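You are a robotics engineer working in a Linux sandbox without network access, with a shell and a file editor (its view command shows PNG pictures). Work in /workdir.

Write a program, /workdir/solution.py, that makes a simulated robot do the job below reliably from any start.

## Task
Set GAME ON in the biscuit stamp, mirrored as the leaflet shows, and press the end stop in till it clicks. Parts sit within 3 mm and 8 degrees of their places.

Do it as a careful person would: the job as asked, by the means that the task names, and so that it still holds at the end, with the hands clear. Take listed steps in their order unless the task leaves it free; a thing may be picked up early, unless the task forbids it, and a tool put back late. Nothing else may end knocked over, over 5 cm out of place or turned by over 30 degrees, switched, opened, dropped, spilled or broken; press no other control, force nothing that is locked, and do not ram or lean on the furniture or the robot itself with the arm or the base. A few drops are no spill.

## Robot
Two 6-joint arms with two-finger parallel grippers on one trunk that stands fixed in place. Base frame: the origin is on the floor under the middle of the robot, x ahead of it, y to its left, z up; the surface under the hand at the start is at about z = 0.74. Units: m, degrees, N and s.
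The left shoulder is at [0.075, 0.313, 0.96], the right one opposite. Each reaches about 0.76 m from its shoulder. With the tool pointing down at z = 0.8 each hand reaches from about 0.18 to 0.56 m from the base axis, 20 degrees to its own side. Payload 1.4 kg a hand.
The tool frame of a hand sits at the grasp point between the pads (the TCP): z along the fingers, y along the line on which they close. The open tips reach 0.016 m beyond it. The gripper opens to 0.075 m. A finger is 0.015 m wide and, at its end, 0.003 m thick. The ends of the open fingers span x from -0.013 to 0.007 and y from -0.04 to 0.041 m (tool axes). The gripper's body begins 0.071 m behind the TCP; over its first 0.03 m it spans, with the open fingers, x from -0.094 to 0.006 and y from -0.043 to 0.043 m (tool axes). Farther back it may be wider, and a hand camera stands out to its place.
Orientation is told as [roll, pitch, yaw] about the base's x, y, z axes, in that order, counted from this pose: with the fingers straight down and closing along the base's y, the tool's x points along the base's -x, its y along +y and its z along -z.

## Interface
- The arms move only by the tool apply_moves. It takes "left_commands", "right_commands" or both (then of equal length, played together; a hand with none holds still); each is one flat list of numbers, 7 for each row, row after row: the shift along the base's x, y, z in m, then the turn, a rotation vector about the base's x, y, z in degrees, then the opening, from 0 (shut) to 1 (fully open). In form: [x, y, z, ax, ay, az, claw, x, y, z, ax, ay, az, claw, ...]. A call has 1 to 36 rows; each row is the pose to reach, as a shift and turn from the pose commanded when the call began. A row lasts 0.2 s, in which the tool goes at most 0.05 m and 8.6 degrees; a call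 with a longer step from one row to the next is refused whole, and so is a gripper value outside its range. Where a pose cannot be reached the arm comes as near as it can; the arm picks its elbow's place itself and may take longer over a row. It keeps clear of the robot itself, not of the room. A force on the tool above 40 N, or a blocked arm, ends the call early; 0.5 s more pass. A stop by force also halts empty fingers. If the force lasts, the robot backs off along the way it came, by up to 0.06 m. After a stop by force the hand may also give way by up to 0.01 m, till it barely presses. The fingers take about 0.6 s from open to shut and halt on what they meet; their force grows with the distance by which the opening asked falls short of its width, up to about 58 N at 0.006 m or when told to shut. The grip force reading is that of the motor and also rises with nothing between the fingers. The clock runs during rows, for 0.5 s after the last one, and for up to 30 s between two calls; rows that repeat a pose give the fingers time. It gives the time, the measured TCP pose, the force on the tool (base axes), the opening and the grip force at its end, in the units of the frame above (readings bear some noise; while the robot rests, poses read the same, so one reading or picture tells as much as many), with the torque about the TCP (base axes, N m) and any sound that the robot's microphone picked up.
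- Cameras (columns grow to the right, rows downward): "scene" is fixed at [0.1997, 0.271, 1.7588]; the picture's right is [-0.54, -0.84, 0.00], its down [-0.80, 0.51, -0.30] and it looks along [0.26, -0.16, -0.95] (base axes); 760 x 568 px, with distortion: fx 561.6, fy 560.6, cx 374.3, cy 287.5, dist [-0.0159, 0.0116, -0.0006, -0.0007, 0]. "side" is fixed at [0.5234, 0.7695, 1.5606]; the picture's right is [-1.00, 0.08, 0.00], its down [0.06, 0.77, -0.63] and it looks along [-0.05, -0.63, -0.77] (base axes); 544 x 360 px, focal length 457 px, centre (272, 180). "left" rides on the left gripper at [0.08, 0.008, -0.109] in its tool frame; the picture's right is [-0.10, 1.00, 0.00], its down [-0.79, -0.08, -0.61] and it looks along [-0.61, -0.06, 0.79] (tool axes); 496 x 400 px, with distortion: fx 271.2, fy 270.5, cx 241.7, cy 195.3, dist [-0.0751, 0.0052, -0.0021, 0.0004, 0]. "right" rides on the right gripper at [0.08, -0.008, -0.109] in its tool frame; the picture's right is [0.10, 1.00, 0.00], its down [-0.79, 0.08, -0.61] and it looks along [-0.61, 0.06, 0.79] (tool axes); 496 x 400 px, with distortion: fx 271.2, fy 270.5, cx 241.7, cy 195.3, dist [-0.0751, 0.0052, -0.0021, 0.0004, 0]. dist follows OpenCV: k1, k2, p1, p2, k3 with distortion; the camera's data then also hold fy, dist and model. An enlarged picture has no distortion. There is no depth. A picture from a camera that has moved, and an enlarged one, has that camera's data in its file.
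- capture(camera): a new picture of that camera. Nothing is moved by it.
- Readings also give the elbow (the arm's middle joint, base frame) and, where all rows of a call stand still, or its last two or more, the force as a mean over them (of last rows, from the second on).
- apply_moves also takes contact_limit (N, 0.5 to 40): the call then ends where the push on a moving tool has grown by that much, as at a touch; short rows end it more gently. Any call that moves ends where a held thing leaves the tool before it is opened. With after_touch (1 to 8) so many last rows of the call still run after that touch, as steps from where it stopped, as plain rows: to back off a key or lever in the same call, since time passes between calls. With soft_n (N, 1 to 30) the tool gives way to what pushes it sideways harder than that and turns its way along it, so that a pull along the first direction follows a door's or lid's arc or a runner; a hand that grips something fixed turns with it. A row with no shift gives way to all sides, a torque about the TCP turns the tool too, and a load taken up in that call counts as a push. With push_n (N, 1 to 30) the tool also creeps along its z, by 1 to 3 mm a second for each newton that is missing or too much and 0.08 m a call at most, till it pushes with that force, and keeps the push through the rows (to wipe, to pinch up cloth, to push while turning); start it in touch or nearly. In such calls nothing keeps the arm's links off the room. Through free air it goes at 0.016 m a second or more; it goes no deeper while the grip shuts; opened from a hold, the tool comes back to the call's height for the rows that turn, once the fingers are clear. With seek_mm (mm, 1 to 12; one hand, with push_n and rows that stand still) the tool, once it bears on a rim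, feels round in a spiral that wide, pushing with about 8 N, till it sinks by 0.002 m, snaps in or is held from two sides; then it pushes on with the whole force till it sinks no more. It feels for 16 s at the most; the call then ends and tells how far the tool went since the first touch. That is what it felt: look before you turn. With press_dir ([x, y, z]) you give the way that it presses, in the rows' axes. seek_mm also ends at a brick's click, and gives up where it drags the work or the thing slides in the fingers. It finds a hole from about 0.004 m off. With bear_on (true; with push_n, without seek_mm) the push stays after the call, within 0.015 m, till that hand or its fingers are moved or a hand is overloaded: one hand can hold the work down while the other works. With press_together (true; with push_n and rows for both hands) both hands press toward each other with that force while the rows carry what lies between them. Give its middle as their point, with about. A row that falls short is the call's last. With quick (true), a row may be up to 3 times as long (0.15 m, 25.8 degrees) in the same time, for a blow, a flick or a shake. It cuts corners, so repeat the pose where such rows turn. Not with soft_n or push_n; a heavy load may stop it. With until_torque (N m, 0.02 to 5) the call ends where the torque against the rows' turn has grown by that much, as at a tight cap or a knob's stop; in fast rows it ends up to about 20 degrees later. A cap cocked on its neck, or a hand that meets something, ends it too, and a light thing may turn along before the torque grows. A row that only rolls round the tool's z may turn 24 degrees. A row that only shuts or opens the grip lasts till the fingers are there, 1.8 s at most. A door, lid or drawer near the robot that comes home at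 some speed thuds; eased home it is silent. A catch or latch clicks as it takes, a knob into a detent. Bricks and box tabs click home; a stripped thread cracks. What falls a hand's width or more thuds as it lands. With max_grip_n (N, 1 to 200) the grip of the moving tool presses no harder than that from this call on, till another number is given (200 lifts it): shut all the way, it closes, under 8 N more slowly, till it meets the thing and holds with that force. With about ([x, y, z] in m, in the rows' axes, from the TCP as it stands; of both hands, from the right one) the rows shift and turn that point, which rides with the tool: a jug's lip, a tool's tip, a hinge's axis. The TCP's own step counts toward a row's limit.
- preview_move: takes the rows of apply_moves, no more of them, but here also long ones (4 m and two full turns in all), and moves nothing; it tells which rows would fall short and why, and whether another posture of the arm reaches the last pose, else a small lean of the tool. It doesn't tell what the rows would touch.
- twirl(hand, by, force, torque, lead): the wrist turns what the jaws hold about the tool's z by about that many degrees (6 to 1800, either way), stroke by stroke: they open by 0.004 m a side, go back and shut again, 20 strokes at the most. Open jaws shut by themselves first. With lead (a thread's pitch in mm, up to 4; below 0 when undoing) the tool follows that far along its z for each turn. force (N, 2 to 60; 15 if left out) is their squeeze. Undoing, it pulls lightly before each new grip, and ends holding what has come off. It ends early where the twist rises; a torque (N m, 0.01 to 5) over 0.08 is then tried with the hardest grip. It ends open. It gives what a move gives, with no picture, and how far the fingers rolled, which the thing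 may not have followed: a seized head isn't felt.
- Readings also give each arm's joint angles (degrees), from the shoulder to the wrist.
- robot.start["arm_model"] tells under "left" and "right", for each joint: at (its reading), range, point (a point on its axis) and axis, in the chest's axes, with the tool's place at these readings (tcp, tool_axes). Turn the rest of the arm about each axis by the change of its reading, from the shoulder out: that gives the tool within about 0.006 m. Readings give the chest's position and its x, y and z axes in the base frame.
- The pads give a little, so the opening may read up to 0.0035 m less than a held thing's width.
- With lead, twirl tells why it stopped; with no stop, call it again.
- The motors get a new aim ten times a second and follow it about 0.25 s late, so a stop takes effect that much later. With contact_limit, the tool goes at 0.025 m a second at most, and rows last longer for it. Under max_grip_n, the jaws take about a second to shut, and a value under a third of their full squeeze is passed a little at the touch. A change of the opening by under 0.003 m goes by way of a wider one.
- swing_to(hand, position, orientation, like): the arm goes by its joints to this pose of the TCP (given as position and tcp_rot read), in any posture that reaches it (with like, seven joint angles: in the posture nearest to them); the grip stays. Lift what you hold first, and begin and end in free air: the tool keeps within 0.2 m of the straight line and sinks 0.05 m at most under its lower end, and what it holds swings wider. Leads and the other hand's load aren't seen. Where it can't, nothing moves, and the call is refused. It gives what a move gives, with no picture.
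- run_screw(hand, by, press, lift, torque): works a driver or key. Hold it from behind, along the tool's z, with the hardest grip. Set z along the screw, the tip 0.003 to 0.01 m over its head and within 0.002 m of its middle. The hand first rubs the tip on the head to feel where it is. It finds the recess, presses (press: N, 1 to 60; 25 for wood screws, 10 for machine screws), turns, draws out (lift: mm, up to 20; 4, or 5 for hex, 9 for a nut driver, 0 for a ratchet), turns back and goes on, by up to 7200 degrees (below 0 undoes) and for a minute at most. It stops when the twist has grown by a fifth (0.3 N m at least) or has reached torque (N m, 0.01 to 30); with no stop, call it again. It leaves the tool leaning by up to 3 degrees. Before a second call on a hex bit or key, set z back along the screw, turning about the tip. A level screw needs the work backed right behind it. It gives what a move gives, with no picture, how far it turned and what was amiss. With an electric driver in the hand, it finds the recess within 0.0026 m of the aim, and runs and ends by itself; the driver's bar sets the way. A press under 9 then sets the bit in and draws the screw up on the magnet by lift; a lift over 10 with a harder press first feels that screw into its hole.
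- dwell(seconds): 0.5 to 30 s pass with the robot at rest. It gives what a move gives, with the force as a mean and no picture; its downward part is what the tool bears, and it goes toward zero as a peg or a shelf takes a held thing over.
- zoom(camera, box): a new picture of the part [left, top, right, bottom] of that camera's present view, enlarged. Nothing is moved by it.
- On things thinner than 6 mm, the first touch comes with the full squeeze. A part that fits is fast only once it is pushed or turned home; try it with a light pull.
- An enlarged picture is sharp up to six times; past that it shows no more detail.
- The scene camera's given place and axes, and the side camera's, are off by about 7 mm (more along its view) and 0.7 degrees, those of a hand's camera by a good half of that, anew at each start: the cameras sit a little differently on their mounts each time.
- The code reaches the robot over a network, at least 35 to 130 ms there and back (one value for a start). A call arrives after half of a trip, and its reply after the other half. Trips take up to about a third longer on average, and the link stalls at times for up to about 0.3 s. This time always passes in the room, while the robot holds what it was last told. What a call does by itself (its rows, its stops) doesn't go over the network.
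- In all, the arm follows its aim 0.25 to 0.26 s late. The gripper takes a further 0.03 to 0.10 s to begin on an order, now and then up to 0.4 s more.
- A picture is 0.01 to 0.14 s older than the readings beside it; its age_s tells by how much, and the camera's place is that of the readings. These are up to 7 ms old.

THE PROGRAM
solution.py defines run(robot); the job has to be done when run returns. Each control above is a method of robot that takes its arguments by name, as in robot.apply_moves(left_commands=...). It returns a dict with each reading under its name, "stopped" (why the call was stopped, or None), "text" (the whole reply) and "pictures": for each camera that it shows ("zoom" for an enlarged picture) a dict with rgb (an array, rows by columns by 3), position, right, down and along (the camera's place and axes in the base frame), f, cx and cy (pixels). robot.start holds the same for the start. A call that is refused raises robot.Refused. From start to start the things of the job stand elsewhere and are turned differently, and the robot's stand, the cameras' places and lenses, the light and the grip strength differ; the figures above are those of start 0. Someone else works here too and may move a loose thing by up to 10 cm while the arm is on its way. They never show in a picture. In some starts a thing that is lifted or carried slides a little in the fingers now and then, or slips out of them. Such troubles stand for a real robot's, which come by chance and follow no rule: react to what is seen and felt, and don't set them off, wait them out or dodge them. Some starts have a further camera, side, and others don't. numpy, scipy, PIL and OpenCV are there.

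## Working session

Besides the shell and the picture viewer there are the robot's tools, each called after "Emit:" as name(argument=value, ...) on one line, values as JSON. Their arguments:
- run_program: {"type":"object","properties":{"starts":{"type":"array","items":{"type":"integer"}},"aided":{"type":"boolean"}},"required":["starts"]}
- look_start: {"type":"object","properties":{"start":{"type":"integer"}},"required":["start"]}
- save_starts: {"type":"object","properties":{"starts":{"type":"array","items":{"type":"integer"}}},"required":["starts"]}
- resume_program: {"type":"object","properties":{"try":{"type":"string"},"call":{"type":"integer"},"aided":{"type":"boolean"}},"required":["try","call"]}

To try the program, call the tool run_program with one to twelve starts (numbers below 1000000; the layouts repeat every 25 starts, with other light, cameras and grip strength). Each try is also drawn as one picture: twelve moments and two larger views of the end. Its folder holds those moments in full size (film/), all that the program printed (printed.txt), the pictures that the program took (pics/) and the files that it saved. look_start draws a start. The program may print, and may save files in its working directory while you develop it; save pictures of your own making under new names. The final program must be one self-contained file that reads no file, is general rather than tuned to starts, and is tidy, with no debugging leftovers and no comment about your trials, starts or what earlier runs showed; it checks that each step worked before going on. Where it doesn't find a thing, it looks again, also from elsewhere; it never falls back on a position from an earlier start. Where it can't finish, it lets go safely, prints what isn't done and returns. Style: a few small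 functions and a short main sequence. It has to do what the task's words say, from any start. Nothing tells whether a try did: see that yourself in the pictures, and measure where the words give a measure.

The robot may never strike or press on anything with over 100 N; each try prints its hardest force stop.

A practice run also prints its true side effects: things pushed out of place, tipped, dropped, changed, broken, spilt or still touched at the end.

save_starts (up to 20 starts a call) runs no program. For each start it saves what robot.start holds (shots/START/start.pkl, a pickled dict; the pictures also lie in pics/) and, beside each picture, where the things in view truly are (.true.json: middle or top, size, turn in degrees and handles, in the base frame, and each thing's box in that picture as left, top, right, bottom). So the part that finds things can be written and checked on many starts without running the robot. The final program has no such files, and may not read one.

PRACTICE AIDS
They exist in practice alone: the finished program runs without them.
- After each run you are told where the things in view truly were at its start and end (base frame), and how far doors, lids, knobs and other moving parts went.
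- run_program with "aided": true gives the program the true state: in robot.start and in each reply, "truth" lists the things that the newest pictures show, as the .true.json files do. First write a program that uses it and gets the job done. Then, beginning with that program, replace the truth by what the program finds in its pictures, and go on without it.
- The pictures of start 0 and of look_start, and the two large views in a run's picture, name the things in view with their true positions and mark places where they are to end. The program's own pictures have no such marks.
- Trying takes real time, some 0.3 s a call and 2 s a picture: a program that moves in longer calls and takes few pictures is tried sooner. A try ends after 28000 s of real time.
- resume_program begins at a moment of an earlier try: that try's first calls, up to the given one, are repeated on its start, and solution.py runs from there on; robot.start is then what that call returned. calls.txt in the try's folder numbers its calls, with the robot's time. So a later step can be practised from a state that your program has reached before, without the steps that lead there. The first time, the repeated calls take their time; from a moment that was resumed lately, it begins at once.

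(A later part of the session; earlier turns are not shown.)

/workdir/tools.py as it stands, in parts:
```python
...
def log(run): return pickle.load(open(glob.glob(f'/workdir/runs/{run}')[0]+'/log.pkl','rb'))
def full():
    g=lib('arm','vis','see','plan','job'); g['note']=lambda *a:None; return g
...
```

View /workdir/pics/a.png

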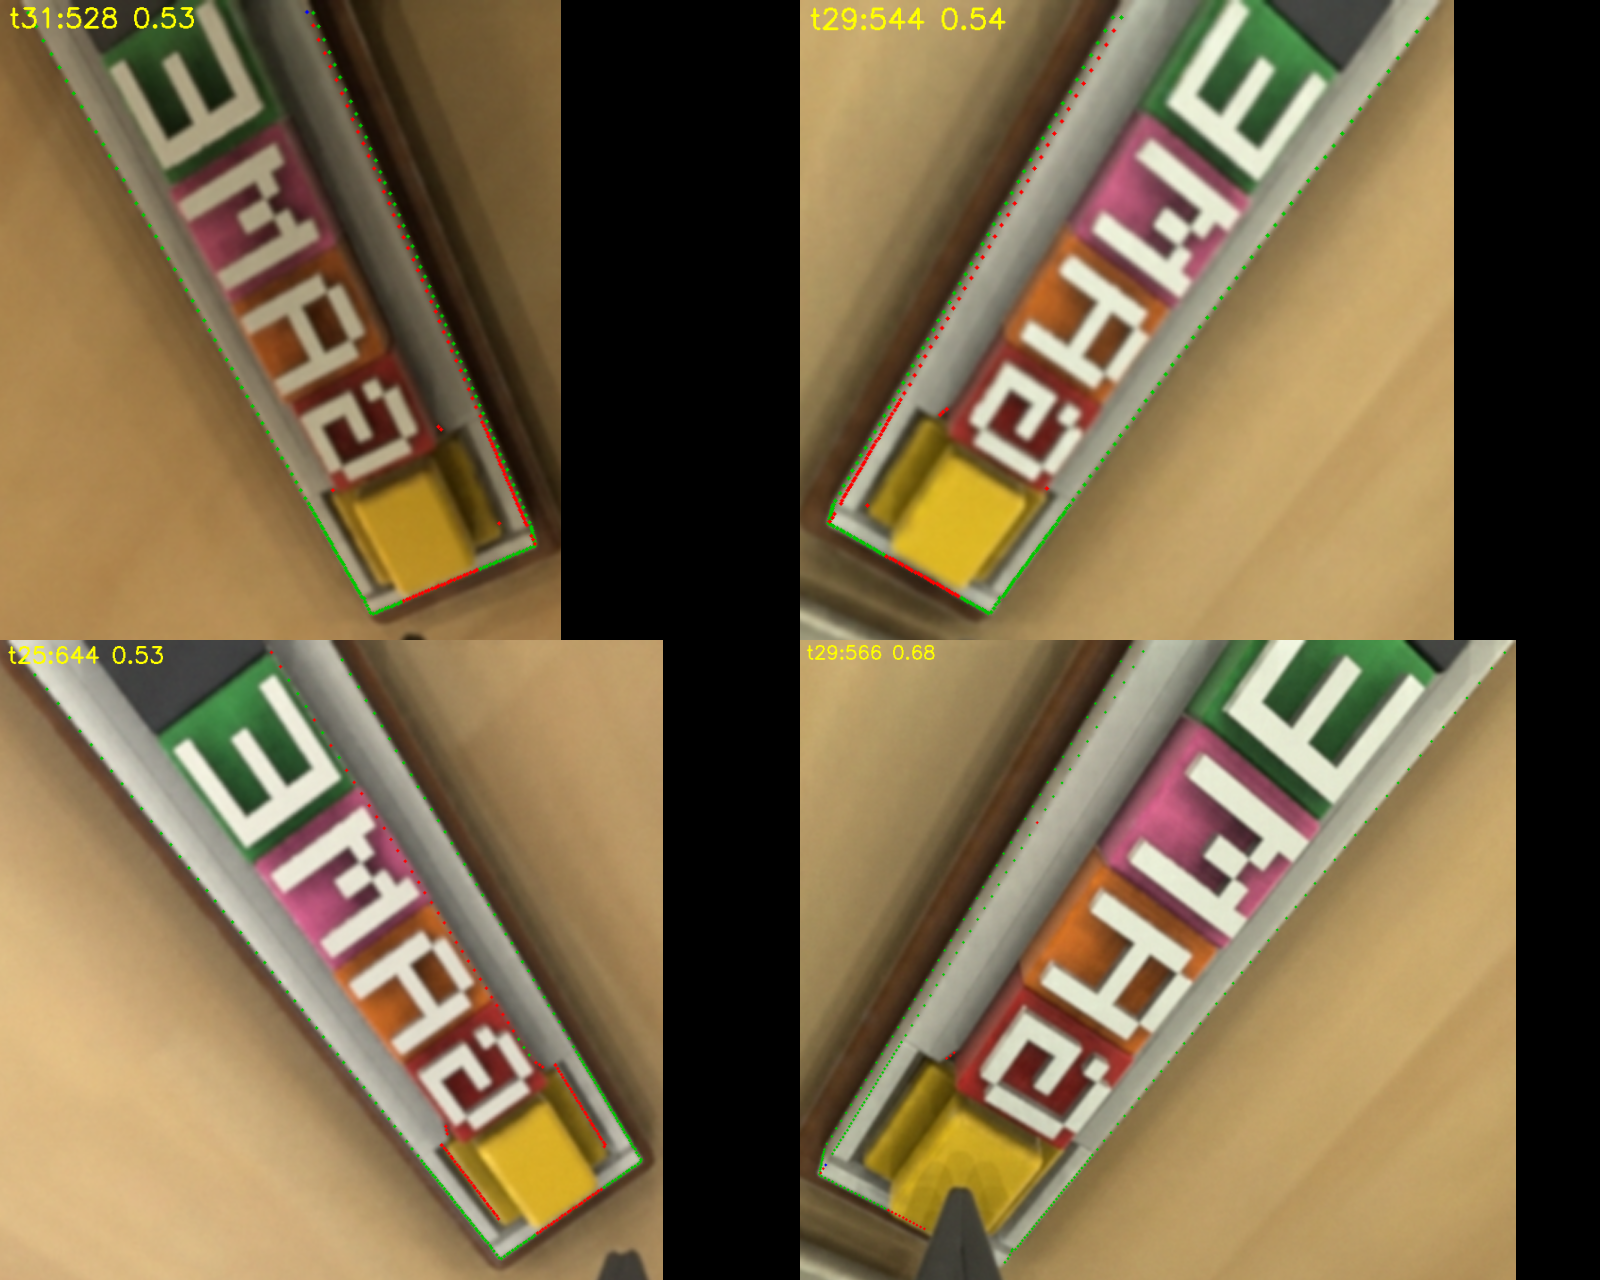

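```bash
cd /workdir; export OMP_NUM_THREADS=1; cat > ins.py <<'E'
from tools import *
import sys
g=full(); globals().update(g)
run,lo,hi=sys.argv[1],int(sys.argv[2]),int(sys.argv[3]); n=0; pq=pa=None; pT=None
for e in log(run):
    if e[0]!='note':
        n=e[1]; rep=e[3]
        continue
    x=e[1]
    if x[0]=='aim':
        if lo<=n<=hi and pq is not None: print('  ',n,'daim',np.degrees(x[2]-pa).round(1),'dq',np.degrees(x[3]-pq).round(1),'slack',np.degrees(x[2]-x[3]).round(1),'z %.1f'%(rep[x[1]+'_position'][2]*1e3),'Fz %.1f'%rep[x[1]+'_contact_force'][2])
        pa,pq=x[2],x[3]
    elif lo<=n<=hi and x[0]=='miss': print(n,'miss',x[1].round(1),'h %.1f'%x[2])
    elif lo<=n<=hi and x[0]=='pushed': print(n,'pushed %.0f'%x[1],x[2].round(1),x[4].round(1))
    elif lo<=n<=hi and x[0] in('SETBACK',): print(n,x)
E
python3 lg.py 012_start27 plan SETBACK off | cut -c1-130|head -32; python3 ins.py 012_start27 24 70
```

```text
11 off N [59.8 136.2 -18.3 -0.0 0.9 -155.2]
11 plan N 0.78 right <-2.5 0.0 27.7|180.0 15.0 180.0> 0.00 <385.7 90.5 760.7|0.2 0.2 -1.6> True
89 SETBACK N it did not go into the bay
93 off N [522.9 107.8 -759.1 -0.5 0.5 -178.2]
93 plan N 0.63 right <-4.4 -0.1 29.6|179.9 12.4 -179.7> 0.00 <386.1 91.4 760.9|0.3 0.3 -1.8> True
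161 SETBACK N it did not go into the bay
165 off N [522.4 99.8 -760.2 -0.8 0.8 -179.3]
165 plan N 2.08 right <-5.3 -0.1 33.2|179.9 13.6 -179.6> 0.00 <350.0 0.0 740.0|0.0 -0.0 0.0> False
176 off N [179.8 90.3 -19.3 -2.0 1.8 -179.9]
176 plan N 0.02 left <0.8 0.0 26.4|180.0 -0.0 180.0> 0.00 <386.2 88.2 761.3|0.6 0.7 -0.7> True
257 SETBACK N it did not go into the bay
261 off N [516.7 101.1 -762.4 -1.3 1.1 -179.4]
261 plan N 0.36 left <1.8 0.1 27.1|179.9 -7.1 179.8> 0.00 <384.6 88.0 761.5|0.7 0.8 -0.6> True
334 SETBACK N it did not go into the bay
338 off N [513.8 102.0 -763.3 -1.5 1.2 -179.4]
338 plan N 2.05 left <2.6 0.1 28.3|179.9 -10.1 179.9> 0.00 <350.0 0.0 740.0|0.0 -0.0 40.0> False
349 off N [178.7 87.7 -19.3 -1.4 2.5 -138.7]
349 plan N 0.02 left <1.9 0.0 26.7|180.0 -0.0 180.0> 0.00 <383.5 88.1 761.8|0.8 1.1 -0.5> True
438 off N [145.0 0.1 0.0 1.2 0.2 0.6]
454 SETBACK N it jams in the channel
459 off N [145.2 0.1 -0.1 1.2 0.2 0.6]
479 off N [144.7 -0.8 0.1 0.8 0.1 0.6]
495 SETBACK N it jams in the channel
500 off N [144.6 -0.3 -0.1 1.3 0.2 0.5]
520 off N [144.4 -1.0 0.1 0.8 0.1 0.6]
536 SETBACK N it jams in the channel
541 off N [144.0 -0.8 -0.1 1.0 0.1 0.7]
561 off N [141.3 -1.2 0.2 0.8 0.1 0.2]
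577 SETBACK N it jams in the channel
582 off N [141.2 -0.8 -0.1 0.4 0.1 0.1]
602 off N [139.4 -1.8 0.1 0.5 0.1 0.7]
618 SETBACK N it jams in the channel
   24 daim [0. 0. 0. 0. 0. 0.] dq [ 0.   0.2  0.   0.4 -0.1  0. ] slack [ 0.1  1.   0.4  0.1 -0.4  0.5] z 763.7 Fz 2.0
   25 daim [ 0.  -7.3 -5.3  9.5 -0.  -0. ] dq [-0.1 -5.2 -3.1  8.5  0.1  0.1] slack [ 0.2 -1.2 -1.8  1.2 -0.5  0.4] z 816.1 Fz -1.7
   27 daim [ 18.6   9.1 -16.9  12.5  -8.4 -44.5] dq [ 18.8   6.8 -18.2  13.5  -8.2 -43.8] slack [-0.   1.1 -0.5  0.1 -0.7 -0.3] z 840.3 Fz -1.1
   29 daim [-1.3  6.2 -3.8  1.2  1.4  2.4] dq [-1.   5.7 -2.4  0.5  0.3  1.6] slack [-0.3  1.6 -1.9  0.8  0.4  0.5] z 803.2 Fz -0.3
30 miss [ 4.6  4.2 12.7  0.4  1.1  0. ] h 16.2
   31 daim [-0.6  1.8 -1.3  0.   1.2  0.4] dq [-0.4  1.8 -2.1  0.5  1.   0.3] slack [-0.4  1.5 -1.1  0.3  0.5  0.7] z 796.7 Fz 0.7
   32 daim [ 0.   0.  -0.6  0.   0.   0. ] dq [ 0.   0.2 -0.7  0.1  0.   0.2] slack [-0.4  1.3 -1.   0.2  0.5  0.5] z 797.9 Fz -0.2
   33 daim [ 0.   0.   0.   0.  -1.4 -1.8] dq [-0.1  0.   0.  -0.1 -0.2 -0.7] slack [-0.3  1.3 -1.   0.3 -0.6 -0.6] z 798.3 Fz 0.5
34 miss [ 0.3  0.1  7.5 -0.3  3.1 -0.2] h 11.0
   35 daim [-0.9  4.  -7.7  5.7  3.4  1.9] dq [-0.8  4.4 -8.5  5.9  2.3  0.8] slack [-0.4  0.9 -0.1  0.1  0.4  0.5] z 798.2 Fz -0.3
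36 miss [-0.2  0.3  7.  -0.  -1.8 -0.3] h 10.5
   37 daim [ 0.   0.4  0.   0.   0.2 -1.5] dq [-0.1  0.   0.1 -0.1  0.3 -0.3] slack [-0.3  1.3 -0.2  0.2  0.4 -0.7] z 797.8 Fz 1.2
   38 daim [ 0.   0.4  0.   0.   0.  -0.4] dq [ 0.   0.1  0.2  0.   0.  -0.3] slack [-0.3  1.5 -0.4  0.2  0.4 -0.7] z 796.6 Fz 1.7
39 miss [ 0.5  0.1  5.2 -0.1 -2.3 -0.9] h 8.7
   40 daim [ 0.   0.6  0.  -1.3  0.3  2. ] dq [ 0.   0.3 -0.7  0.2  0.2  1. ] slack [-0.3  1.8  0.3 -1.2  0.4  0.3] z 796.3 Fz 3.0
   41 daim [ 0.   0.5  0.   0.   0.1 -1.2] dq [ 0.  -0.1  0.3 -0.3  0.  -0.1] slack [-0.3  2.4 -0.  -0.9  0.6 -0.9] z 796.2 Fz 5.3
   42 daim [ 0.  -0.4  0.  -0.2  0.  -0.5] dq [-0.1  0.4 -0.9  0.5  0.1 -0.7] slack [-0.2  1.6  0.9 -1.7  0.5 -0.6] z 796.4 Fz 4.5
   43 daim [0.  0.8 0.  0.  0.2 1.6] dq [ 0.   0.1 -0.1  0.   0.   0.4] slack [-0.2  2.4  1.  -1.7  0.7  0.6] z 796.1 Fz 5.3
44 miss [-0.7 -1.4  5.2 -0.5 -2.3 -0.3] h 8.7
   45 daim [ 0.  -4.   0.   2.7  0.2  0. ] dq [-0.2 -0.3  0.3  0.   0.4  0.6] slack [-0.  -1.4  0.7  1.   0.4  0. ] z 797.5 Fz -1.0
   46 daim [ 1.2 -0.2  0.  -0.2 -3.5 -1.4] dq [ 0.5 -0.1  0.   0.4 -1.9 -0.7] slack [ 0.6 -1.4  0.7  0.4 -1.1 -0.6] z 797.6 Fz -1.4
   47 daim [-0.1  0.   0.   0.   0.  -0.5] dq [ 0.1  0.   0.1  0.2 -0.6 -0.3] slack [ 0.4 -1.4  0.6  0.2 -0.5 -0.8] z 797.8 Fz -0.2
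48 miss [-3.3  4.8  5.2  1.3 -1.  -0.8] h 8.7
   49 daim [ 0.6 -0.3  0.   0.   0.  -0.2] dq [ 0.7 -0.2  0.3 -0.1  0.  -0.4] slack [ 0.4 -1.5  0.3  0.3 -0.5 -0.6] z 798.4 Fz -0.6
   50 daim [ 0.  -0.3  0.   0.  -0.3 -0.2] dq [ 0.   0.   0.   0.  -0.4 -0.4] slack [ 0.4 -1.8  0.3  0.3 -0.4 -0.5] z 798.5 Fz -1.6
   51 daim [ 0.  -0.3  0.   0.   0.  -0.2] dq [ 0.   0.  -0.1  0.1  0.  -0.4] slack [ 0.4 -2.   0.4  0.2 -0.4 -0.3] z 798.8 Fz -1.5
52 miss [ 1.4  1.   5.9  1.4 -0.9 -1.3] h 9.4
   53 daim [ 0.   3.9  0.  -1.6  0.   1.8] dq [ 0.1  0.2  0.1 -0.6 -0.1  0.9] slack [ 0.3  1.7  0.3 -0.9 -0.3  0.5] z 796.5 Fz 4.5
   54 daim [ 0.   0.4  0.   0.  -0.3  0. ] dq [ 0.  -0.1  0.1 -0.2  0.   0.3] slack [ 0.3  2.2  0.2 -0.7 -0.6  0.2] z 796.3 Fz 4.0
   55 daim [ 0.   0.6  0.  -0.3 -0.2  0. ] dq [ 0.   0.2 -0.2  0.1  0.   0. ] slack [ 0.3  2.6  0.4 -1.  -0.8  0.2] z 796.1 Fz 5.7
   56 daim [ 0.  -0.7  0.  -0.2 -0.2  0. ] dq [ 0.   0.7 -1.5  0.9  0.   0.1] slack [ 0.3  1.2  1.9 -2.1 -1.   0.1] z 796.5 Fz 3.6
57 miss [-0.4 -0.5  5.1  1.3 -0.8 -0. ] h 8.6
   58 daim [0.  0.5 0.  0.  0.  0. ] dq [ 0.1  0.   0.  -0.1 -0.2  0. ] slack [ 0.2  1.7  1.9 -2.  -0.8  0.1] z 796.3 Fz 4.9
   59 daim [0.  0.5 0.  0.  0.  0. ] dq [-0.1 -0.2  0.5 -0.3  0.   0.1] slack [ 0.3  2.4  1.4 -1.7 -0.8  0. ] z 796.1 Fz 7.1
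   60 daim [ 0.  -0.5  0.   0.   0.  -1.3] dq [ 0.1 -0.1  0.1  0.  -0.1 -0.3] slack [ 0.2  2.   1.3 -1.7 -0.7 -0.9] z 796.2 Fz 6.7
   61 daim [ 0.   0.8  0.  -0.2  0.   0. ] dq [ 0.   0.1 -0.1  0.   0.  -0.1] slack [ 0.2  2.7  1.4 -1.9 -0.7 -0.8] z 796.0 Fz 8.1
62 miss [-0.9 -0.5  4.9  1.3 -0.5 -0.1] h 8.4
   63 daim [ 0. -1.  0.  0.  0.  0.] dq [ 0.   0.   0.   0.  -0.1  0. ] slack [ 0.2  1.7  1.4 -1.9 -0.6 -0.8] z 796.2 Fz 5.6
   64 daim [0.  0.6 0.  0.  0.  0. ] dq [ 0.   0.   0.   0.   0.  -0.1] slack [ 0.2  2.3  1.4 -1.9 -0.6 -0.7] z 796.0 Fz 6.8
   65 daim [ 0.   0.8  0.   0.   0.  -0.5] dq [ 0.   0.5 -0.9  0.6 -0.1 -0.3] slack [ 0.2  2.6  2.3 -2.5 -0.5 -0.9] z 795.6 Fz 6.8
   66 daim [0.  0.8 0.  0.  0.  0. ] dq [ 0.  -0.5  1.  -0.6  0.  -0.1] slack [ 0.2  3.8  1.3 -1.9 -0.5 -0.8] z 795.1 Fz 10.9
67 miss [-1.  -0.4  4.4  1.4 -0.5 -0.6] h 7.9
   68 daim [ 0.  -2.   0.   0.   0.   1.4] dq [ 0.   0.8 -1.6  1.   0.   0.1] slack [ 0.2  1.   2.9 -2.9 -0.5  0.5] z 795.6 Fz 6.5
   69 daim [0.  0.5 0.  0.  1.2 1.2] dq [ 0.  -0.5  1.  -0.8  0.2  0.8] slack [ 0.2  2.1  1.9 -2.1  0.5  0.8] z 795.4 Fz 7.5
   70 daim [0.  0.8 0.  0.  0.  0. ] dq [0.1 0.1 0.  0.  0.  0.3] slack [ 0.1  2.8  1.9 -2.1  0.5  0.5] z 795.2 Fz 8.5
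```

```bash
cd /workdir; wc -l src/*.py; cat build.sh; cat src/arm.py
```

```text
  233 src/arm.py
   35 src/dev.py
  396 src/job.py
   30 src/kin.py
  135 src/plan.py
  199 src/see.py
  304 src/vis.py
 1332 total
#!/bin/bash
cd /workdir
if [ "$1" = final ]; then cat src/{arm,vis,see,plan,job}.py | grep -v '# dbg$' > solution.py; else cat src/{arm,vis,see,plan,job,dev}.py > solution.py; fi
python3 -c "import ast;ast.parse(open('solution.py').read())" && wc -l solution.py
import itertools
import re

import cv2
import numpy as np
from scipy.linalg import eigvalsh
from scipy.spatial import ConvexHull

MM, DEG = 0.001, np.pi / 180
X, Y, Z = np.eye(3)
DOWN = np.diag([-1.0, 1.0, -1.0])


def turn(vector):
    return cv2.Rodrigues(np.asarray(vector, float))[0]


def turn_vector(R):
    return cv2.Rodrigues(np.ascontiguousarray(R))[0].ravel()


def pose(R=np.eye(3), p=(0, 0, 0)):
    T = np.eye(4)
    T[:3, :3], T[:3, 3] = R, p
    return T


def inv(T):
    return pose(T[:3, :3].T, -T[:3, :3].T @ T[:3, 3])


def apply(T, points):
    return np.asarray(points) @ T[:3, :3].T + T[:3, 3]


def moved(T, step):
    """T shifted by step[:3] and turned about its own origin by step[3:], in base axes."""
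    return pose(turn(step[3:]) @ T[:3, :3], T[:3, 3] + step[:3])


def raised(T, height):
    return pose(T[:3, :3], T[:3, 3] + height * Z)


def difference(goal, T):
    return np.r_[goal[:3, 3] - T[:3, 3], turn_vector(goal[:3, :3] @ T[:3, :3].T)]


def norm(v):
    return float(np.linalg.norm(v))


def first(option):
    return option[0]


class Setback(Exception):
    """A step did not work as meant."""


class Arm:
    """One arm: its kinematics, and moves that allow for the friction in its joints."""
    SHOULDER, UPPER, FORE = np.array([0.02, 0, 0.96]), np.array([0, 0, 0.264]), np.array([0.245, 0, 0.06])
    WRIST, TOOL = np.array([0, 0, -0.074]), np.array([-0.0439, 0, -0.1663])
    LOW = np.array([-100, -60, -60, -172, -80, -112]) * DEG
    HIGH = np.array([100, 112, 80, -6, 80, 112]) * DEG
    REST = np.array([25, -28, 48, -20, 0, 90]) * DEG
    SCATTER = np.array([0.08, 0.12, 0.2, 0.12, 0.1, 0.12]) * DEG
    SPAN = 0.075

    def __init__(self, robot, hand):
        self.robot, self.hand = robot, hand
        self.side = 1 if hand == "left" else -1
        self.base = np.array([0.06, 0.3 * self.side, 0])
        self.band = np.array([[0.38, 1.15, 0.65, 0.7, 0.6, 0.58], [0.38, 1.55, 1.0, 0.7, 0.6, 0.58]]) * DEG
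        self.opening, self.halted, self.heard = 1.0, False, set()
        self.read(robot.start)
        self.aim = self.q.copy()
        self.way = np.zeros(6)

    def frames(self, q):
        R, p, axes, points = np.eye(3), self.base, [], []
        links = (self.SHOULDER, self.UPPER, self.FORE, self.WRIST, 0 * Z, self.TOOL)
        for angle, axis, link in zip(q, (Z, Y, Y, Y, X, Z), links):
            axes.append(R @ axis)
            points.append(p)
            R = R @ turn(axis * angle)
            p = p + R @ link
        return pose(R @ DOWN, p), np.array(axes), np.array(points)

    def forward(self, q):
        return self.frames(q)[0]

    def jacobian(self, q):
        T, axes, points = self.frames(q)
        return np.vstack([np.cross(axes, T[:3, 3] - points).T, axes.T])

    def inverse(self, T, margin=0.0):
        """The joint angles for a tool pose, or None if it is out of reach."""
        R = T[:3, :3] @ DOWN
        wrist = T[:3, 3] - R @ self.TOOL - self.base
        heading = np.arctan2(wrist[1], wrist[0])
        back = turn(-heading * Z)
        R = back @ R
        pitch = np.arctan2(R[0, 2], R[2, 2])
        reach = back @ wrist - turn(pitch * Y) @ self.WRIST - self.SHOULDER
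        a, b, c = norm(self.UPPER), norm(self.FORE), norm(reach)
        if not abs(a - b) < c < a + b:
            return None
        bend = np.arccos((c * c - a * a - b * b) / (2 * a * b))
        shoulder = np.arctan2(reach[0], reach[2]) - np.arctan2(b * np.sin(bend), a + b * np.cos(bend))
        elbow = bend - np.arctan2(self.FORE[0], self.FORE[2])
        q = np.array([heading, shoulder, elbow, pitch - shoulder - elbow,
                      -np.arcsin(np.clip(R[1, 2], -1, 1)), np.arctan2(R[1, 0], R[1, 1])])
        return q if np.all(q > self.LOW + margin) and np.all(q < self.HIGH - margin) else None

    def read(self, reply):
        get = lambda name: reply[f"{self.hand}_{name}"]
        roll, pitch, yaw = np.array(get("tcp_rot")) * DEG
        self.T = pose(turn(yaw * Z) @ turn(pitch * Y) @ turn(roll * X) @ DOWN, get("position"))
        q = (np.delete(get("joint angles"), 2) - [0, 0, 90, 90, 90, 0]) * DEG
        self.q = q * [-self.side, 1, 1, 1, self.side, self.side]
        self.T = pose(self.forward(self.q)[:3, :3], self.T[:3, 3])
        self.gap, self.force = get("finger_gap"), np.array(get("contact_force"))
        self.heard |= set(re.findall(r"\w+", str(reply.get("heard", ""))))
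        self.reply = reply

    def send(self, aims, opening=None, **options):
        """Plays joint aims, one for each row."""
        self.opening = self.opening if opening is None else opening
        for row in range(0, len(aims), 36):
            begin, part = self.forward(self.aim), aims[row:row + 36]
            steps = [difference(self.forward(q), begin) for q in part]
            rows = [float(v) for s in steps for v in (*s[:3], *s[3:] / DEG, self.opening)]
            self.read(self.robot.apply_moves(**{f"{self.hand}_commands": rows}, **options))
            self.aim = part[-1].copy()
            note("aim", self.hand, self.aim.copy(), self.q.copy(), len(part))  # dbg
            if self.reply["stopped"]:
                self.aim, self.way, self.halted = self.q.copy(), np.zeros(6), True
                raise Setback(f"the {self.hand} arm stopped: {self.reply['stopped']}")

    def load(self, q):
        """How much each joint's friction band has grown: the shoulder's does with the reach."""
        return np.array([1, 0.25 + 2 * norm((self.frames(q)[2][3] - self.base)[:2]), 1, 1, 1, 1])

    def follow(self, path, lead=0.85, pace=1.0, opening=None, rest=2, **options):
        """Goes through joint positions, with each aim ahead by its joint's friction band."""
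        start, at, aim, aims = self.q.copy(), self.q, self.aim, []
        slack, way = self.aim - self.q, self.way.copy()
        for q in path:
            going = np.abs(q - at) > 0.02 * DEG
            sign = np.sign(q - at)
            band = np.where(sign > 0, self.band[0], self.band[1]) * self.load(q) * lead
            onward = (sign == way) & (slack * sign > 0.5 * band) & (slack * sign < 2 * band)
            slack = np.where(going & ~onward, sign * band, slack)
            way = np.where(going, sign, way)
            step = difference(self.forward(q + slack), self.forward(aim))
            count = int(max(norm(step[:3]) / 0.035, np.abs(q + slack - aim).sum() / (9 * DEG),
                            norm(step[3:]) / (7 * DEG)) / pace) + 1
            aims += list(np.linspace(aim, q + slack, count + 1)[1:])
            at, aim = q, q + slack
        self.send(aims + [aim] * rest, opening, **options)
        self.way = way

    def learn(self, before):
        travel, slack = self.q - before, (self.aim - self.q) / self.load(self.q)
        for j in np.flatnonzero((np.abs(travel) > 0.25 * DEG) & (np.sign(travel) == self.way)):
            band = self.band[0 if travel[j] > 0 else 1]
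            band[j] += 0.35 * np.clip(slack[j] * self.way[j] - band[j], -0.5 * DEG, 0.5 * DEG)

    def correction(self, goal, weights):
        """The joint step that best removes the error, leaving joints at rest where that is surer."""
        J, error = self.jacobian(self.q) * weights[:, None], difference(goal, self.T) * weights
        best = (error @ error, np.zeros(6))
        for chosen in itertools.product((False, True), repeat=6):
            chosen, step = np.array(chosen), np.zeros(6)
            if chosen.any():
                step[chosen] = np.linalg.lstsq(J[:, chosen], error, rcond=None)[0]
                scatter = np.where(np.sign(step) == self.way, 1, 1.7) * self.SCATTER * chosen
                cost = norm(error - J @ step) ** 2 + np.sum((J * scatter) ** 2)
                best = min(best, (cost, step), key=first)
        return best[1]

    def settle(self, goal, across=0.7 * MM, height=1.0 * MM, angle=0.8 * DEG, tries=8):
        weights = 1 / np.array([across, across, height, angle, angle, angle])
        for attempt in range(tries + 1):
            error = difference(goal, self.T) * weights
            if max(norm(error[:2]), abs(error[2]), norm(error[3:])) < 1:
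                return True
            before, step = self.q.copy(), self.correction(goal, weights)
            if attempt == tries or not step.any():
                return False
            self.follow([self.q + step])
            self.learn(before)

    def line(self, *goals, stride=0.02, **options):
        """Takes the TCP along straight lines through these poses."""
        path, before = [], self.q.copy()
        for goal in goals:
            begin, end = path[-1] if path else before, self.inverse(goal, -4 * DEG)
            if end is None:
                raise Setback("a pose is out of reach")
            at = self.forward(begin)[:3, 3] if path else self.T[:3, 3]
            count = int(max(norm(goal[:3, 3] - at) / stride, np.abs(end - begin).max() / (6 * DEG))) + 1
            for share in np.arange(1, count + 1) / count:
                between = begin + share * (end - begin)
                q = self.inverse(pose(self.forward(between)[:3, :3], at + share * (goal[:3, 3] - at)), -4 * DEG)
                path.append(between if q is None else q)
        self.follow(path, **options)
        self.learn(before)

    def grip(self, gap, **options):
        self.send([self.aim] * 2, gap / self.SPAN, **options)

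    def press(self, force):
        """Bears straight down from where the tool stands."""
        self.send([self.aim] * 10, push_n=force, press_dir=[0, 0, -1])
        self.aim, self.way, self.halted = self.q.copy(), np.zeros(6), True

    def swing(self, position):
        """Goes to a pose with the fingers straight down, after which the aim is known."""
        self.read(self.robot.swing_to(hand=self.hand, position=list(position), orientation=[0, 0, 0]))
        self.aim, self.way, self.halted = self.inverse(pose(DOWN, position)), np.zeros(6), False
        self.send([self.aim] * 2)

    def park(self):
        """Rises and draws back, out of the cameras' way."""
        if self.halted:
            self.line(raised(self.T, 0.05))
            self.swing((0.3, 0.27 * self.side, 0.89))
        rest = self.forward(self.REST * [self.side, 1, 1, 1, 1, self.side])
        if norm(difference(rest, self.T)[:3]) > 0.03:
            self.line(raised(self.T, max(0.83 - self.T[2, 3], 0)), rest, stride=0.03, rest=0)
```

```bash
cd /workdir; cat src/job.py
```

```text
# ---------------------------------------------------------------- the job

class Job:
    def __init__(self, robot):
        self.robot, self.arms = robot, [Arm(robot, hand) for hand in ("left", "right")]
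        self.eyes = {arm: Camera(robot, arm.hand, arm) for arm in self.arms}
        self.fixed = [Camera(robot, name) for name in ("scene", "side") if name in robot.start["pictures"]]
        self.stamp = self.tile = self.view = self.holder = self.grasp = None
        self.done, self.tiles, self.blocks, self.shifts, self.jammed = [], {}, [], [], False

    def prepare(self):
        """Calibrates both hand cameras, with the fingertips in front of the table."""
        for arm in self.arms:
            for x, y in ((0.32, 0.2), (0.36, 0.26), (0.34, 0.12), (0.3, 0.3), (0.4, 0.2), (0.28, 0.15)):
                arm.swing((x, y * arm.side, 0.87))
                if self.eyes[arm].calibrate():
                    break
            else:
                raise Setback(f"the {arm.hand} fingertips were not seen")
            arm.park()
        return True

    # ------------------------------------------------------------ the table as a whole

    def shift(self, arm, T):
        """How far an arm's own measure of a place lies from the fixed camera's."""
        known = [(round(norm(place - T[:3, 3]), 2) + (who is not arm), shift)
                 for who, place, shift, sure in reversed(self.shifts) if sure or norm(place - T[:3, 3]) < 0.004]
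        return min(known, key=first, default=(0, np.zeros(3)))[1]

    def expected(self, arm, T):
        return pose(T[:3, :3], T[:3, 3] + self.shift(arm, T))

    def confirm(self, arm, T, seen):
        """Compares what a hand's camera sees with what the fixed camera showed."""
        shift = seen[:3, 3] - T[:3, 3]
        sure = norm(shift - self.shift(arm, T)) < 0.025
        self.shifts.append((arm, T[:3, 3], shift, sure))
        if not sure:
            raise Setback("something may have been moved")

    def lookouts(self):
        """The fixed cameras, then the hands' cameras from several places over the table."""
        yield from self.fixed
        for arm in self.arms:
            for x, y in ((0.36, 0.33), (0.36, 0.1), (0.46, 0.15), (0.46, 0.33)):
                arm.line(pose(turn(-10 * DEG * Y) @ DOWN, (x, y * arm.side, 0.88)), stride=0.03)
                yield self.eyes[arm]
            arm.park()

    def survey(self, name):
        """Finds the stamp, the part in work and what lies around, with the arms drawn back."""
        for arm in self.arms:
            arm.park()
        stamp = None
        for camera in self.lookouts():
            camera.capture()
            seen = find_stamp(camera, self.stamp, self.tiles) if stamp is None or not camera.arm else None
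            stamp = stamp if seen is None else seen
            if stamp is not None:
                last = in_stamp(stamp, self.tiles[name]) if name in self.tiles else self.tile
                tile = pose() if self.holder else find_tile(camera, name, stamp, self.tiles, last)
                if tile is not None:
                    break
        else:
            raise Setback("it or the stamp was not found")
        for arm in self.arms:
            arm.park()
        self.stamp, self.tile, self.view = stamp, tile, self.fixed[0].wide
        self.tiles.pop(name, None)
        if in_channel(name, stamp, tile):
            self.tiles[name] = apply(inv(stamp), tile[:3, 3])[0]
        self.blocks = stamp_blocks(stamp, len(self.done)) + loose_blocks(self.view, stamp, tile)
        note("survey", name, stamp, tile, self.blocks)  # dbg

    def strain(self, arm, T, gap):
        return strain(arm, T, gap, self.blocks, self.shift(arm, T))

    def to_bay(self, arm, grasp):
        """The cost of putting a part into the bay from this hold, and its pose there."""
        if grasp.rough or grasp.misses > 1 or grasp.endwise and grasp.name == "stop":
            return np.inf, None
        return min(((self.strain(arm, T @ grasp.T, grasp.width + 0.008) + 0.3 * grasp.endwise, T)
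                    for T in bay_poses(grasp.name, self.stamp)), key=first)

    def to_spot(self, arm, grasp, spot):
        return 0.3 * self.strain(arm, grasp.over(spot), grasp.opening)

    def to_grip(self, arm, grasp, T):
        return self.strain(arm, T @ grasp.T, grasp.opening) + abs(grasp.skew) / (10 * DEG) + abs(grasp.lean()) / (5 * DEG)

    def ranked(self, holds, cost):
        options = [(cost(arm, grasp), arm, grasp) for arm in self.arms for grasp in holds]
        return sorted((option for option in options if option[0] < np.inf), key=first)

    def plan(self, name):
        """The arm, the grasp and where to take the part: to the bay, or to a spot where it is gripped anew."""
        starts = [(0, self.holder, self.grasp)] if self.holder else []
        for skews in ((0,), (-45, -30, -15, 0, 15, 30)):
            if not starts or starts[0][0] > 9:
                holds = grasps(name, skews, self.tile[2, 2] < 0.9)
                starts = self.ranked(holds, lambda *way: self.to_grip(*way, self.tile))
        ends = self.ranked(grasps(name), lambda *way: self.to_bay(*way)[0])
        if not starts or not ends:
            raise Setback("it or the bay is out of reach")
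        best = (np.inf,)
        for cost, arm, grasp in starts:
            more, T = self.to_bay(arm, grasp)
            best = min(best, (cost + more, arm, grasp, T), key=first)
        for spot in free_spots(self.view) if best[0] > starts[0][0] + ends[0][0] + 2 else ():
            onward = 2 + min(cost + self.to_grip(arm, grasp, spot) for cost, arm, grasp in ends[:8])
            for cost, arm, grasp in starts[:8] if onward + starts[0][0] < best[0] else ():
                best = min(best, (cost + self.to_spot(arm, grasp, spot) + onward, arm, grasp, spot), key=first)
        if best[0] == np.inf:
            raise Setback("no way was found to take it to the bay")
        note("plan", name, best[0], best[1].hand, best[2].T, best[2].skew, best[3], over_channel(self.stamp, best[3]))  # dbg
        return best[1:]

    # ------------------------------------------------------------ looking from a hand

    def held(self, arm):
        return arm.T @ inv(self.grasp.T)

    def in_the_way(self, arm, name=None):
        """What hides things from a hand's camera."""
        return [(finger_shape(arm.gap), arm.T)] + ([(SHAPES[name], self.held(arm))] if name else [])

    def see_tile(self, arm, name, T, radius=0.0):
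        """A loose tile's pose. A first look searches within radius; a later one may leave the pose as it is."""
        view = self.eyes[arm].zoom(apply(T, 0.01 * Z) + CUBE * (0.025 + radius, 0.025 + radius, 0.014))
        yaws, doubt = (np.arange(-12, 13, 4), FIRST_DOUBT) if radius else (np.zeros(1), NEXT_DOUBT)
        fingers = self.in_the_way(arm)
        score, found = search(view, SHAPES[name], T, radius or 0.01, yaws * DEG, 0.7 * MM, hidden=fingers)
        share, seen = max((fit(view, SHAPES[name], start, doubt, fingers, (5, 3, 2, 1.2, 0.8, 0.6)) for start in (found, T)), key=first)
        note("see_tile", name, share, seen, inv(arm.T) @ seen, score)  # dbg
        if share + score < (0.8 if radius else 0.3):
            raise Setback("it is not where it was seen")
        return seen if radius or share > 0.35 else T

    def see_stamp(self, arm, name, stamp, radius=0.0, whole=False):
        """The stamp's pose and the view of it, or of its bay. A first look searches within radius;
        a later one may leave the pose as it is."""
        around = CUBE * (0.09 if whole else 0.05 + radius, 0.03 + radius, 0.012) + (0 if whole else 0.055, 0, 0.025)
        view = self.eyes[arm].zoom(np.vstack([apply(stamp, around), apply(arm.T, CUBE * 0.018 + 0.025 * Z)]))
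        yaws, doubt = (np.arange(-8, 9, 2), FIRST_DOUBT) if radius else (np.arange(-2, 3, 2), NEXT_DOUBT)
        hidden = self.in_the_way(arm, name if self.holder else None)
        share, seen = track_stamp(view, stamp, radius or 0.014, yaws * DEG, doubt, self.tiles, hidden)
        note("see_stamp", share, seen)  # dbg
        if share < (0.55 if radius else 0.45 * self.clear_of(arm, stamp)):
            raise Setback("the stamp is not where it was seen")
        return seen if share > 0.45 else stamp, view

    def clear_of(self, arm, stamp):
        """Whether the held part, or else the fingertips, are well above the stamp's walls."""
        low = self.held(arm)[:3, 3] if self.holder else apply(arm.T, 0.016 * Z) - 0.012 * Z
        return apply(inv(stamp), low)[2] > WALL + 0.002

    def see_held(self, arm, name, view, behind=()):
        """Checks how the part sits in the fingers."""
        if arm.gap < self.grasp.width - 0.005:
            raise Setback("it has slipped out of the fingers")
        share, T = track_held(view, name, arm.T, self.held(arm), [*self.in_the_way(arm), *behind], bool(behind))
        note("see_held", name, share, inv(arm.T) @ T, difference(inv(arm.T) @ T, inv(self.grasp.T)) / ([MM] * 3 + [DEG] * 3))  # dbg
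        self.grasp.T = inv(T) @ arm.T
        if share < 0.2:
            self.grasp.misses += 1
            raise Setback("it has moved in the fingers")

    # ------------------------------------------------------------ the steps

    def pick(self, arm, name, grasp):
        T = self.expected(arm, self.tile)
        arm.line(raised(T @ grasp.T, HOVER), stride=0.03, opening=grasp.opening / arm.SPAN)
        T = self.see_tile(arm, name, T, 0.04)
        self.confirm(arm, self.tile, T)
        arm.line(raised(T @ grasp.T, 0.022))
        for _ in range(3):
            T = self.see_tile(arm, name, T)
            miss = difference(T @ grasp.T, arm.T)
            if norm(miss[:2]) < 0.003 and norm(miss[3:]) < 3 * DEG:
                break
            arm.settle(raised(T @ grasp.T, 0.017), 1.5 * MM, 3 * MM, 1.5 * DEG, tries=3)
        arm.settle(raised(T @ grasp.T, 0.008), 2 * MM, 2 * MM, 2 * DEG, tries=2)
        arm.settle(T @ grasp.T, 2 * MM, 1.2 * MM, 2 * DEG, tries=5)
        at = inv(T) @ arm.T
        note("closing", inv(at), inv(grasp.T))  # dbg
        arm.grip(0, max_grip_n=15)
        note("gap", arm.gap / MM, grasp.width / MM)  # dbg
        if not -0.002 < arm.gap - grasp.width < (0.013 if grasp.rough else 0.0006):
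            raise Setback("it was not gripped squarely")
        across = grasp.T[:3, 1]
        grasp.T[:3, 3] = at[:3, 3] - across * (across @ at[:3, 3])
        self.holder, self.grasp = arm, grasp
        arm.line(raised(arm.T, HOVER), stride=0.015)
        if not grasp.rough:
            self.see_held(arm, name, self.eyes[arm].zoom(apply(self.held(arm), CUBE * 0.025 + 0.01 * Z)))

    def let_go(self, arm):
        arm.grip(arm.gap + 0.013)
        self.holder = None
        arm.line(raised(arm.T, HOVER), stride=0.015)

    def set_down(self, arm, spot):
        T = pose(p=self.shift(arm, spot)) @ self.grasp.over(spot)
        arm.line(raised(T, HOVER))
        arm.line(raised(T, 0.012))
        arm.line(raised(T, -0.001), stride=0.003)
        self.tile = None if self.grasp.rough else spot
        self.let_go(arm)

    def insert(self, arm, name, target):
        """Lowers the held part into the bay, steering it by the hand's camera. Once between the walls it is not lifted."""
        bay, stamp = inv(self.stamp) @ target, self.expected(arm, target) @ inv(target) @ self.stamp
        goal = lambda height: stamp @ pose(bay[:3, :3], (*bay[:2, 3], FLOOR + height)) @ self.grasp.T
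        arm.line(goal(0.05))
        stamp, _ = self.see_stamp(arm, name, stamp, 0.035)
        self.confirm(arm, target, stamp @ bay)
        self.grasp.misses += 1
        arm.line(goal(0.022))
        for _ in range(14):
            stamp, view = self.see_stamp(arm, name, stamp)
            if self.clear_of(arm, stamp):
                self.see_held(arm, name, view, [(SHAPES["stamp"], stamp), *loaded(stamp, self.tiles)])
                if self.strain(arm, target @ self.grasp.T, arm.gap + 0.008) == np.inf:
                    raise Setback("it is held too low for the bay")
            miss = difference(inv(stamp) @ self.held(arm), bay)
            height = miss[2] + bay[2, 3] - FLOOR
            note("miss", miss / ([MM] * 3 + [DEG] * 3), height / MM)  # dbg
            if height < 0.0042:
                break
            if height > 0.014:
                arm.settle(goal(0.0115), 0.9 * MM, 1.5 * MM, 1.5 * DEG, tries=4)
            elif abs(miss[0]) < 0.0018 and abs(miss[1]) < 0.0011 and norm(miss[3:]) < 3 * DEG:
                for lower in (0.007,) if height > 0.0095 else (0.004, 0.0015):
                    arm.settle(goal(lower), 1 * MM, 1.2 * MM, 2 * DEG, tries=2)
            else:
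                arm.settle(goal(0.011 if height > 0.007 else height), 0.7 * MM, 1.5 * MM, 1.5 * DEG, tries=3)
        if apply(inv(stamp), self.held(arm)[:3, 3])[2] > WALL:
            raise Setback("it did not go into the bay")
        self.tiles[name] = bay[0, 3]
        self.let_go(arm)

    def come_over(self, arm, name, T):
        """Brings the shut fingers high over a pose at the stamp, and gives the stamp as seen from there."""
        x = self.tiles[name]
        place = in_stamp(self.stamp, x)
        shift = pose(p=self.shift(arm, place))
        arm.line(raised(shift @ T, 0.045), stride=0.03, opening=0)
        stamp, _ = self.see_stamp(arm, name, shift @ self.stamp, 0.035, whole=True)
        self.confirm(arm, place, in_stamp(stamp, x))
        return stamp

    def slider(self, begin, end):
        """The arm and the tool's orientation for a push along the channel."""
        options = []
        for arm in self.arms:
            for R in leanings(arm, in_stamp(self.stamp, (begin + end) / 2)[:3, 3]):
                slope = pusher(R, self.stamp)[1]
                cost = sum(self.strain(arm, push_pose(R, self.stamp, x), 0) for x in (begin, end - 0.002))
                options.append((cost + 2 * (slope / (25 * DEG)) ** 2, arm, R))
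        cost, arm, R = min(options, key=first)
        note("slide", cost, arm.hand, R, begin, pusher(R, self.stamp)[1] / DEG)  # dbg
        if cost == np.inf:
            raise Setback("no way was found to slide it")
        return arm, R

    def slide(self, name):
        """Pushes a tile along the channel to its place with the shut fingertips, and stops if the stamp goes along.
        A run-up in short steps takes up the play in the joints."""
        begin, end = self.tiles[name], slot(name)
        arm, R = self.slider(begin + 0.022, end)
        goal = lambda x, height=0.0: raised(push_pose(R, stamp, x), height + 0.0025 * ramp(x, 0.05, 0.06))
        look = lambda: self.see_stamp(arm, name, stamp, whole=True)[0]
        stamp = self.come_over(arm, name, push_pose(R, self.stamp, begin + 0.022))
        arm.line(goal(begin + 0.022, 0.016))
        stamp = look()
        for height in (0.007, 0):
            arm.settle(goal(begin + 0.022, height), 3 * MM, 2 * MM, 2 * DEG, tries=2)
        for x in begin + np.array([0.018, 0.014, 0.01]):
            arm.line(goal(x), lead=1)
        stamp = before = look()
        note("run-up", difference(arm.T, goal(x)) / ([MM] * 3 + [DEG] * 3))  # dbg
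        arm.settle(goal(x), 4 * MM, 2.5 * MM, 3 * DEG, tries=2)
        for x in [x for x in begin - np.array([-5, 1, 8, 16, 45, 80, 115]) * MM if x > end + 0.01] + [end + 0.006]:
            arm.line(goal(x), stride=0.005, lead=1)
            self.tiles[name] = min(x, begin)
            stamp = look() if x < begin - 0.005 else stamp
            note("pushed", x / MM, difference(arm.T, goal(x)) / ([MM] * 3 + [DEG] * 3), arm.force, apply(inv(before), stamp[:3, 3]) / MM)  # dbg
            if apply(inv(before), stamp[:3, 3])[0] < -0.009:
                self.jammed = True
                arm.line(raised(arm.T, HOVER), stride=0.01, lead=1)
                raise Setback("it jams in the channel")
        arm.line(goal(end - 0.0005), stride=0.004, lead=1)
        for _ in range(3):
            if difference(goal(end), arm.T)[:3] @ stamp[:3, 0] > -0.3 * MM:
                break
            arm.settle(goal(end - 0.001), 0.6 * MM, 2 * MM, 3 * DEG, tries=1)
        note("pushed home", difference(arm.T, goal(end))[:3] @ stamp[:3, :3] / MM, arm.force)  # dbg
        self.tiles[name] = end
        arm.line(goal(end + 0.006, 0.004), goal(end + 0.006, HOVER), stride=0.01, lead=1)

    def press(self, name, forces):
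        """Presses a part down with the shut fingertips, harder each time, till a click is heard."""
        x = self.tiles[name]
        cost, arm, R = min(((self.strain(arm, press_pose(R, self.stamp, x), 0) + abs(R[2, 1]), arm, R)
                            for arm in self.arms for R in leanings(arm, self.tile[:3, 3])), key=first)
        note("press", cost, arm.hand, R)  # dbg
        if cost == np.inf:
            raise Setback("no way was found to press it")
        stamp = self.come_over(arm, name, press_pose(R, self.stamp, x))
        arm.line(raised(press_pose(R, stamp, x), 0.015))
        for height in (0.007, 0.004):
            stamp, _ = self.see_stamp(arm, name, stamp, whole=x < 0.05)
            arm.settle(raised(press_pose(R, stamp, x), height), 1.5 * MM, 1.5 * MM, 2 * DEG, tries=3)
        for force in forces:
            if not self.clicked():
                arm.press(force)

    def clicked(self):
        return any(arm.heard & {"snap", "click"} for arm in self.arms)

    def advance(self, name):
        """Looks how a part stands and takes the next step with it. Tells whether it is home."""
        self.survey(name)
        note("off", name, difference(inv(self.stamp) @ self.tile, in_stamp(pose(), slot(name))) / ([MM] * 3 + [DEG] * 3))  # dbg
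        if name == "stop" and self.clicked() and over_channel(self.stamp, self.tile):
            return True
        if name not in self.tiles:
            arm, grasp, target = self.plan(name)
            if not self.holder:
                self.pick(arm, name, grasp)
            for each in self.arms:
                each.heard.clear()
            if over_channel(self.stamp, target):
                self.insert(arm, name, target)
            else:
                self.set_down(arm, target)
        elif name == "stop":
            self.press(name, (5, 10, 18, 28))
        elif self.tiles[name] < slot(name) + (0.0015 if name == "G" else 0.0025):
            return True
        elif self.jammed:
            self.jammed = False
            self.press(name, (4,))
        else:
            self.slide(name)
        return False

    def recover(self):
        """After a setback, opens a hand that has lost or missed its part."""
        if self.holder and self.holder.gap < 0.012:
            self.holder = self.tile = None
        for arm in self.arms:
            if arm is not self.holder and arm.opening == 0 and arm.gap > 0.005:
                arm.grip(arm.gap + 0.01)

    def attempt(self, what, step, *arguments):
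        """Takes a step and gives its result; after a setback it tells so and gives None."""
        try:
            return step(*arguments)
        except (Setback, self.robot.Refused) as setback:
            print(f"{what}: {setback}")
            note("SETBACK", what, str(setback))  # dbg
            self.recover()

    def set_part(self, name):
        """Works on a part till it is home, and tells whether it is."""
        self.tile = None
        if any(self.attempt(name, self.advance, name) for _ in range(16)):
            self.tiles[name] = slot(name)
            self.done.append(name)
        return name in self.done

    def put_down(self):
        if self.holder:
            self.set_down(self.holder, min(free_spots(self.view), key=lambda spot: self.to_spot(self.holder, self.grasp, spot)))

    def finish(self):
        """Puts down what is still held and draws both hands back."""
        for _ in range(3):
            self.attempt("letting go", self.put_down)
        for arm in self.arms:
            self.attempt("drawing back", arm.park)


def run(robot):
    job = Job(robot)
    if job.attempt("start", job.prepare):
        for name in ORDER:
            if not job.set_part(name):
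                break
    job.finish()
    missing = ORDER[len(job.done):]
    print("Not done: " + ", ".join(missing) if missing else "GAME ON is set and the end stop has clicked in.")
```

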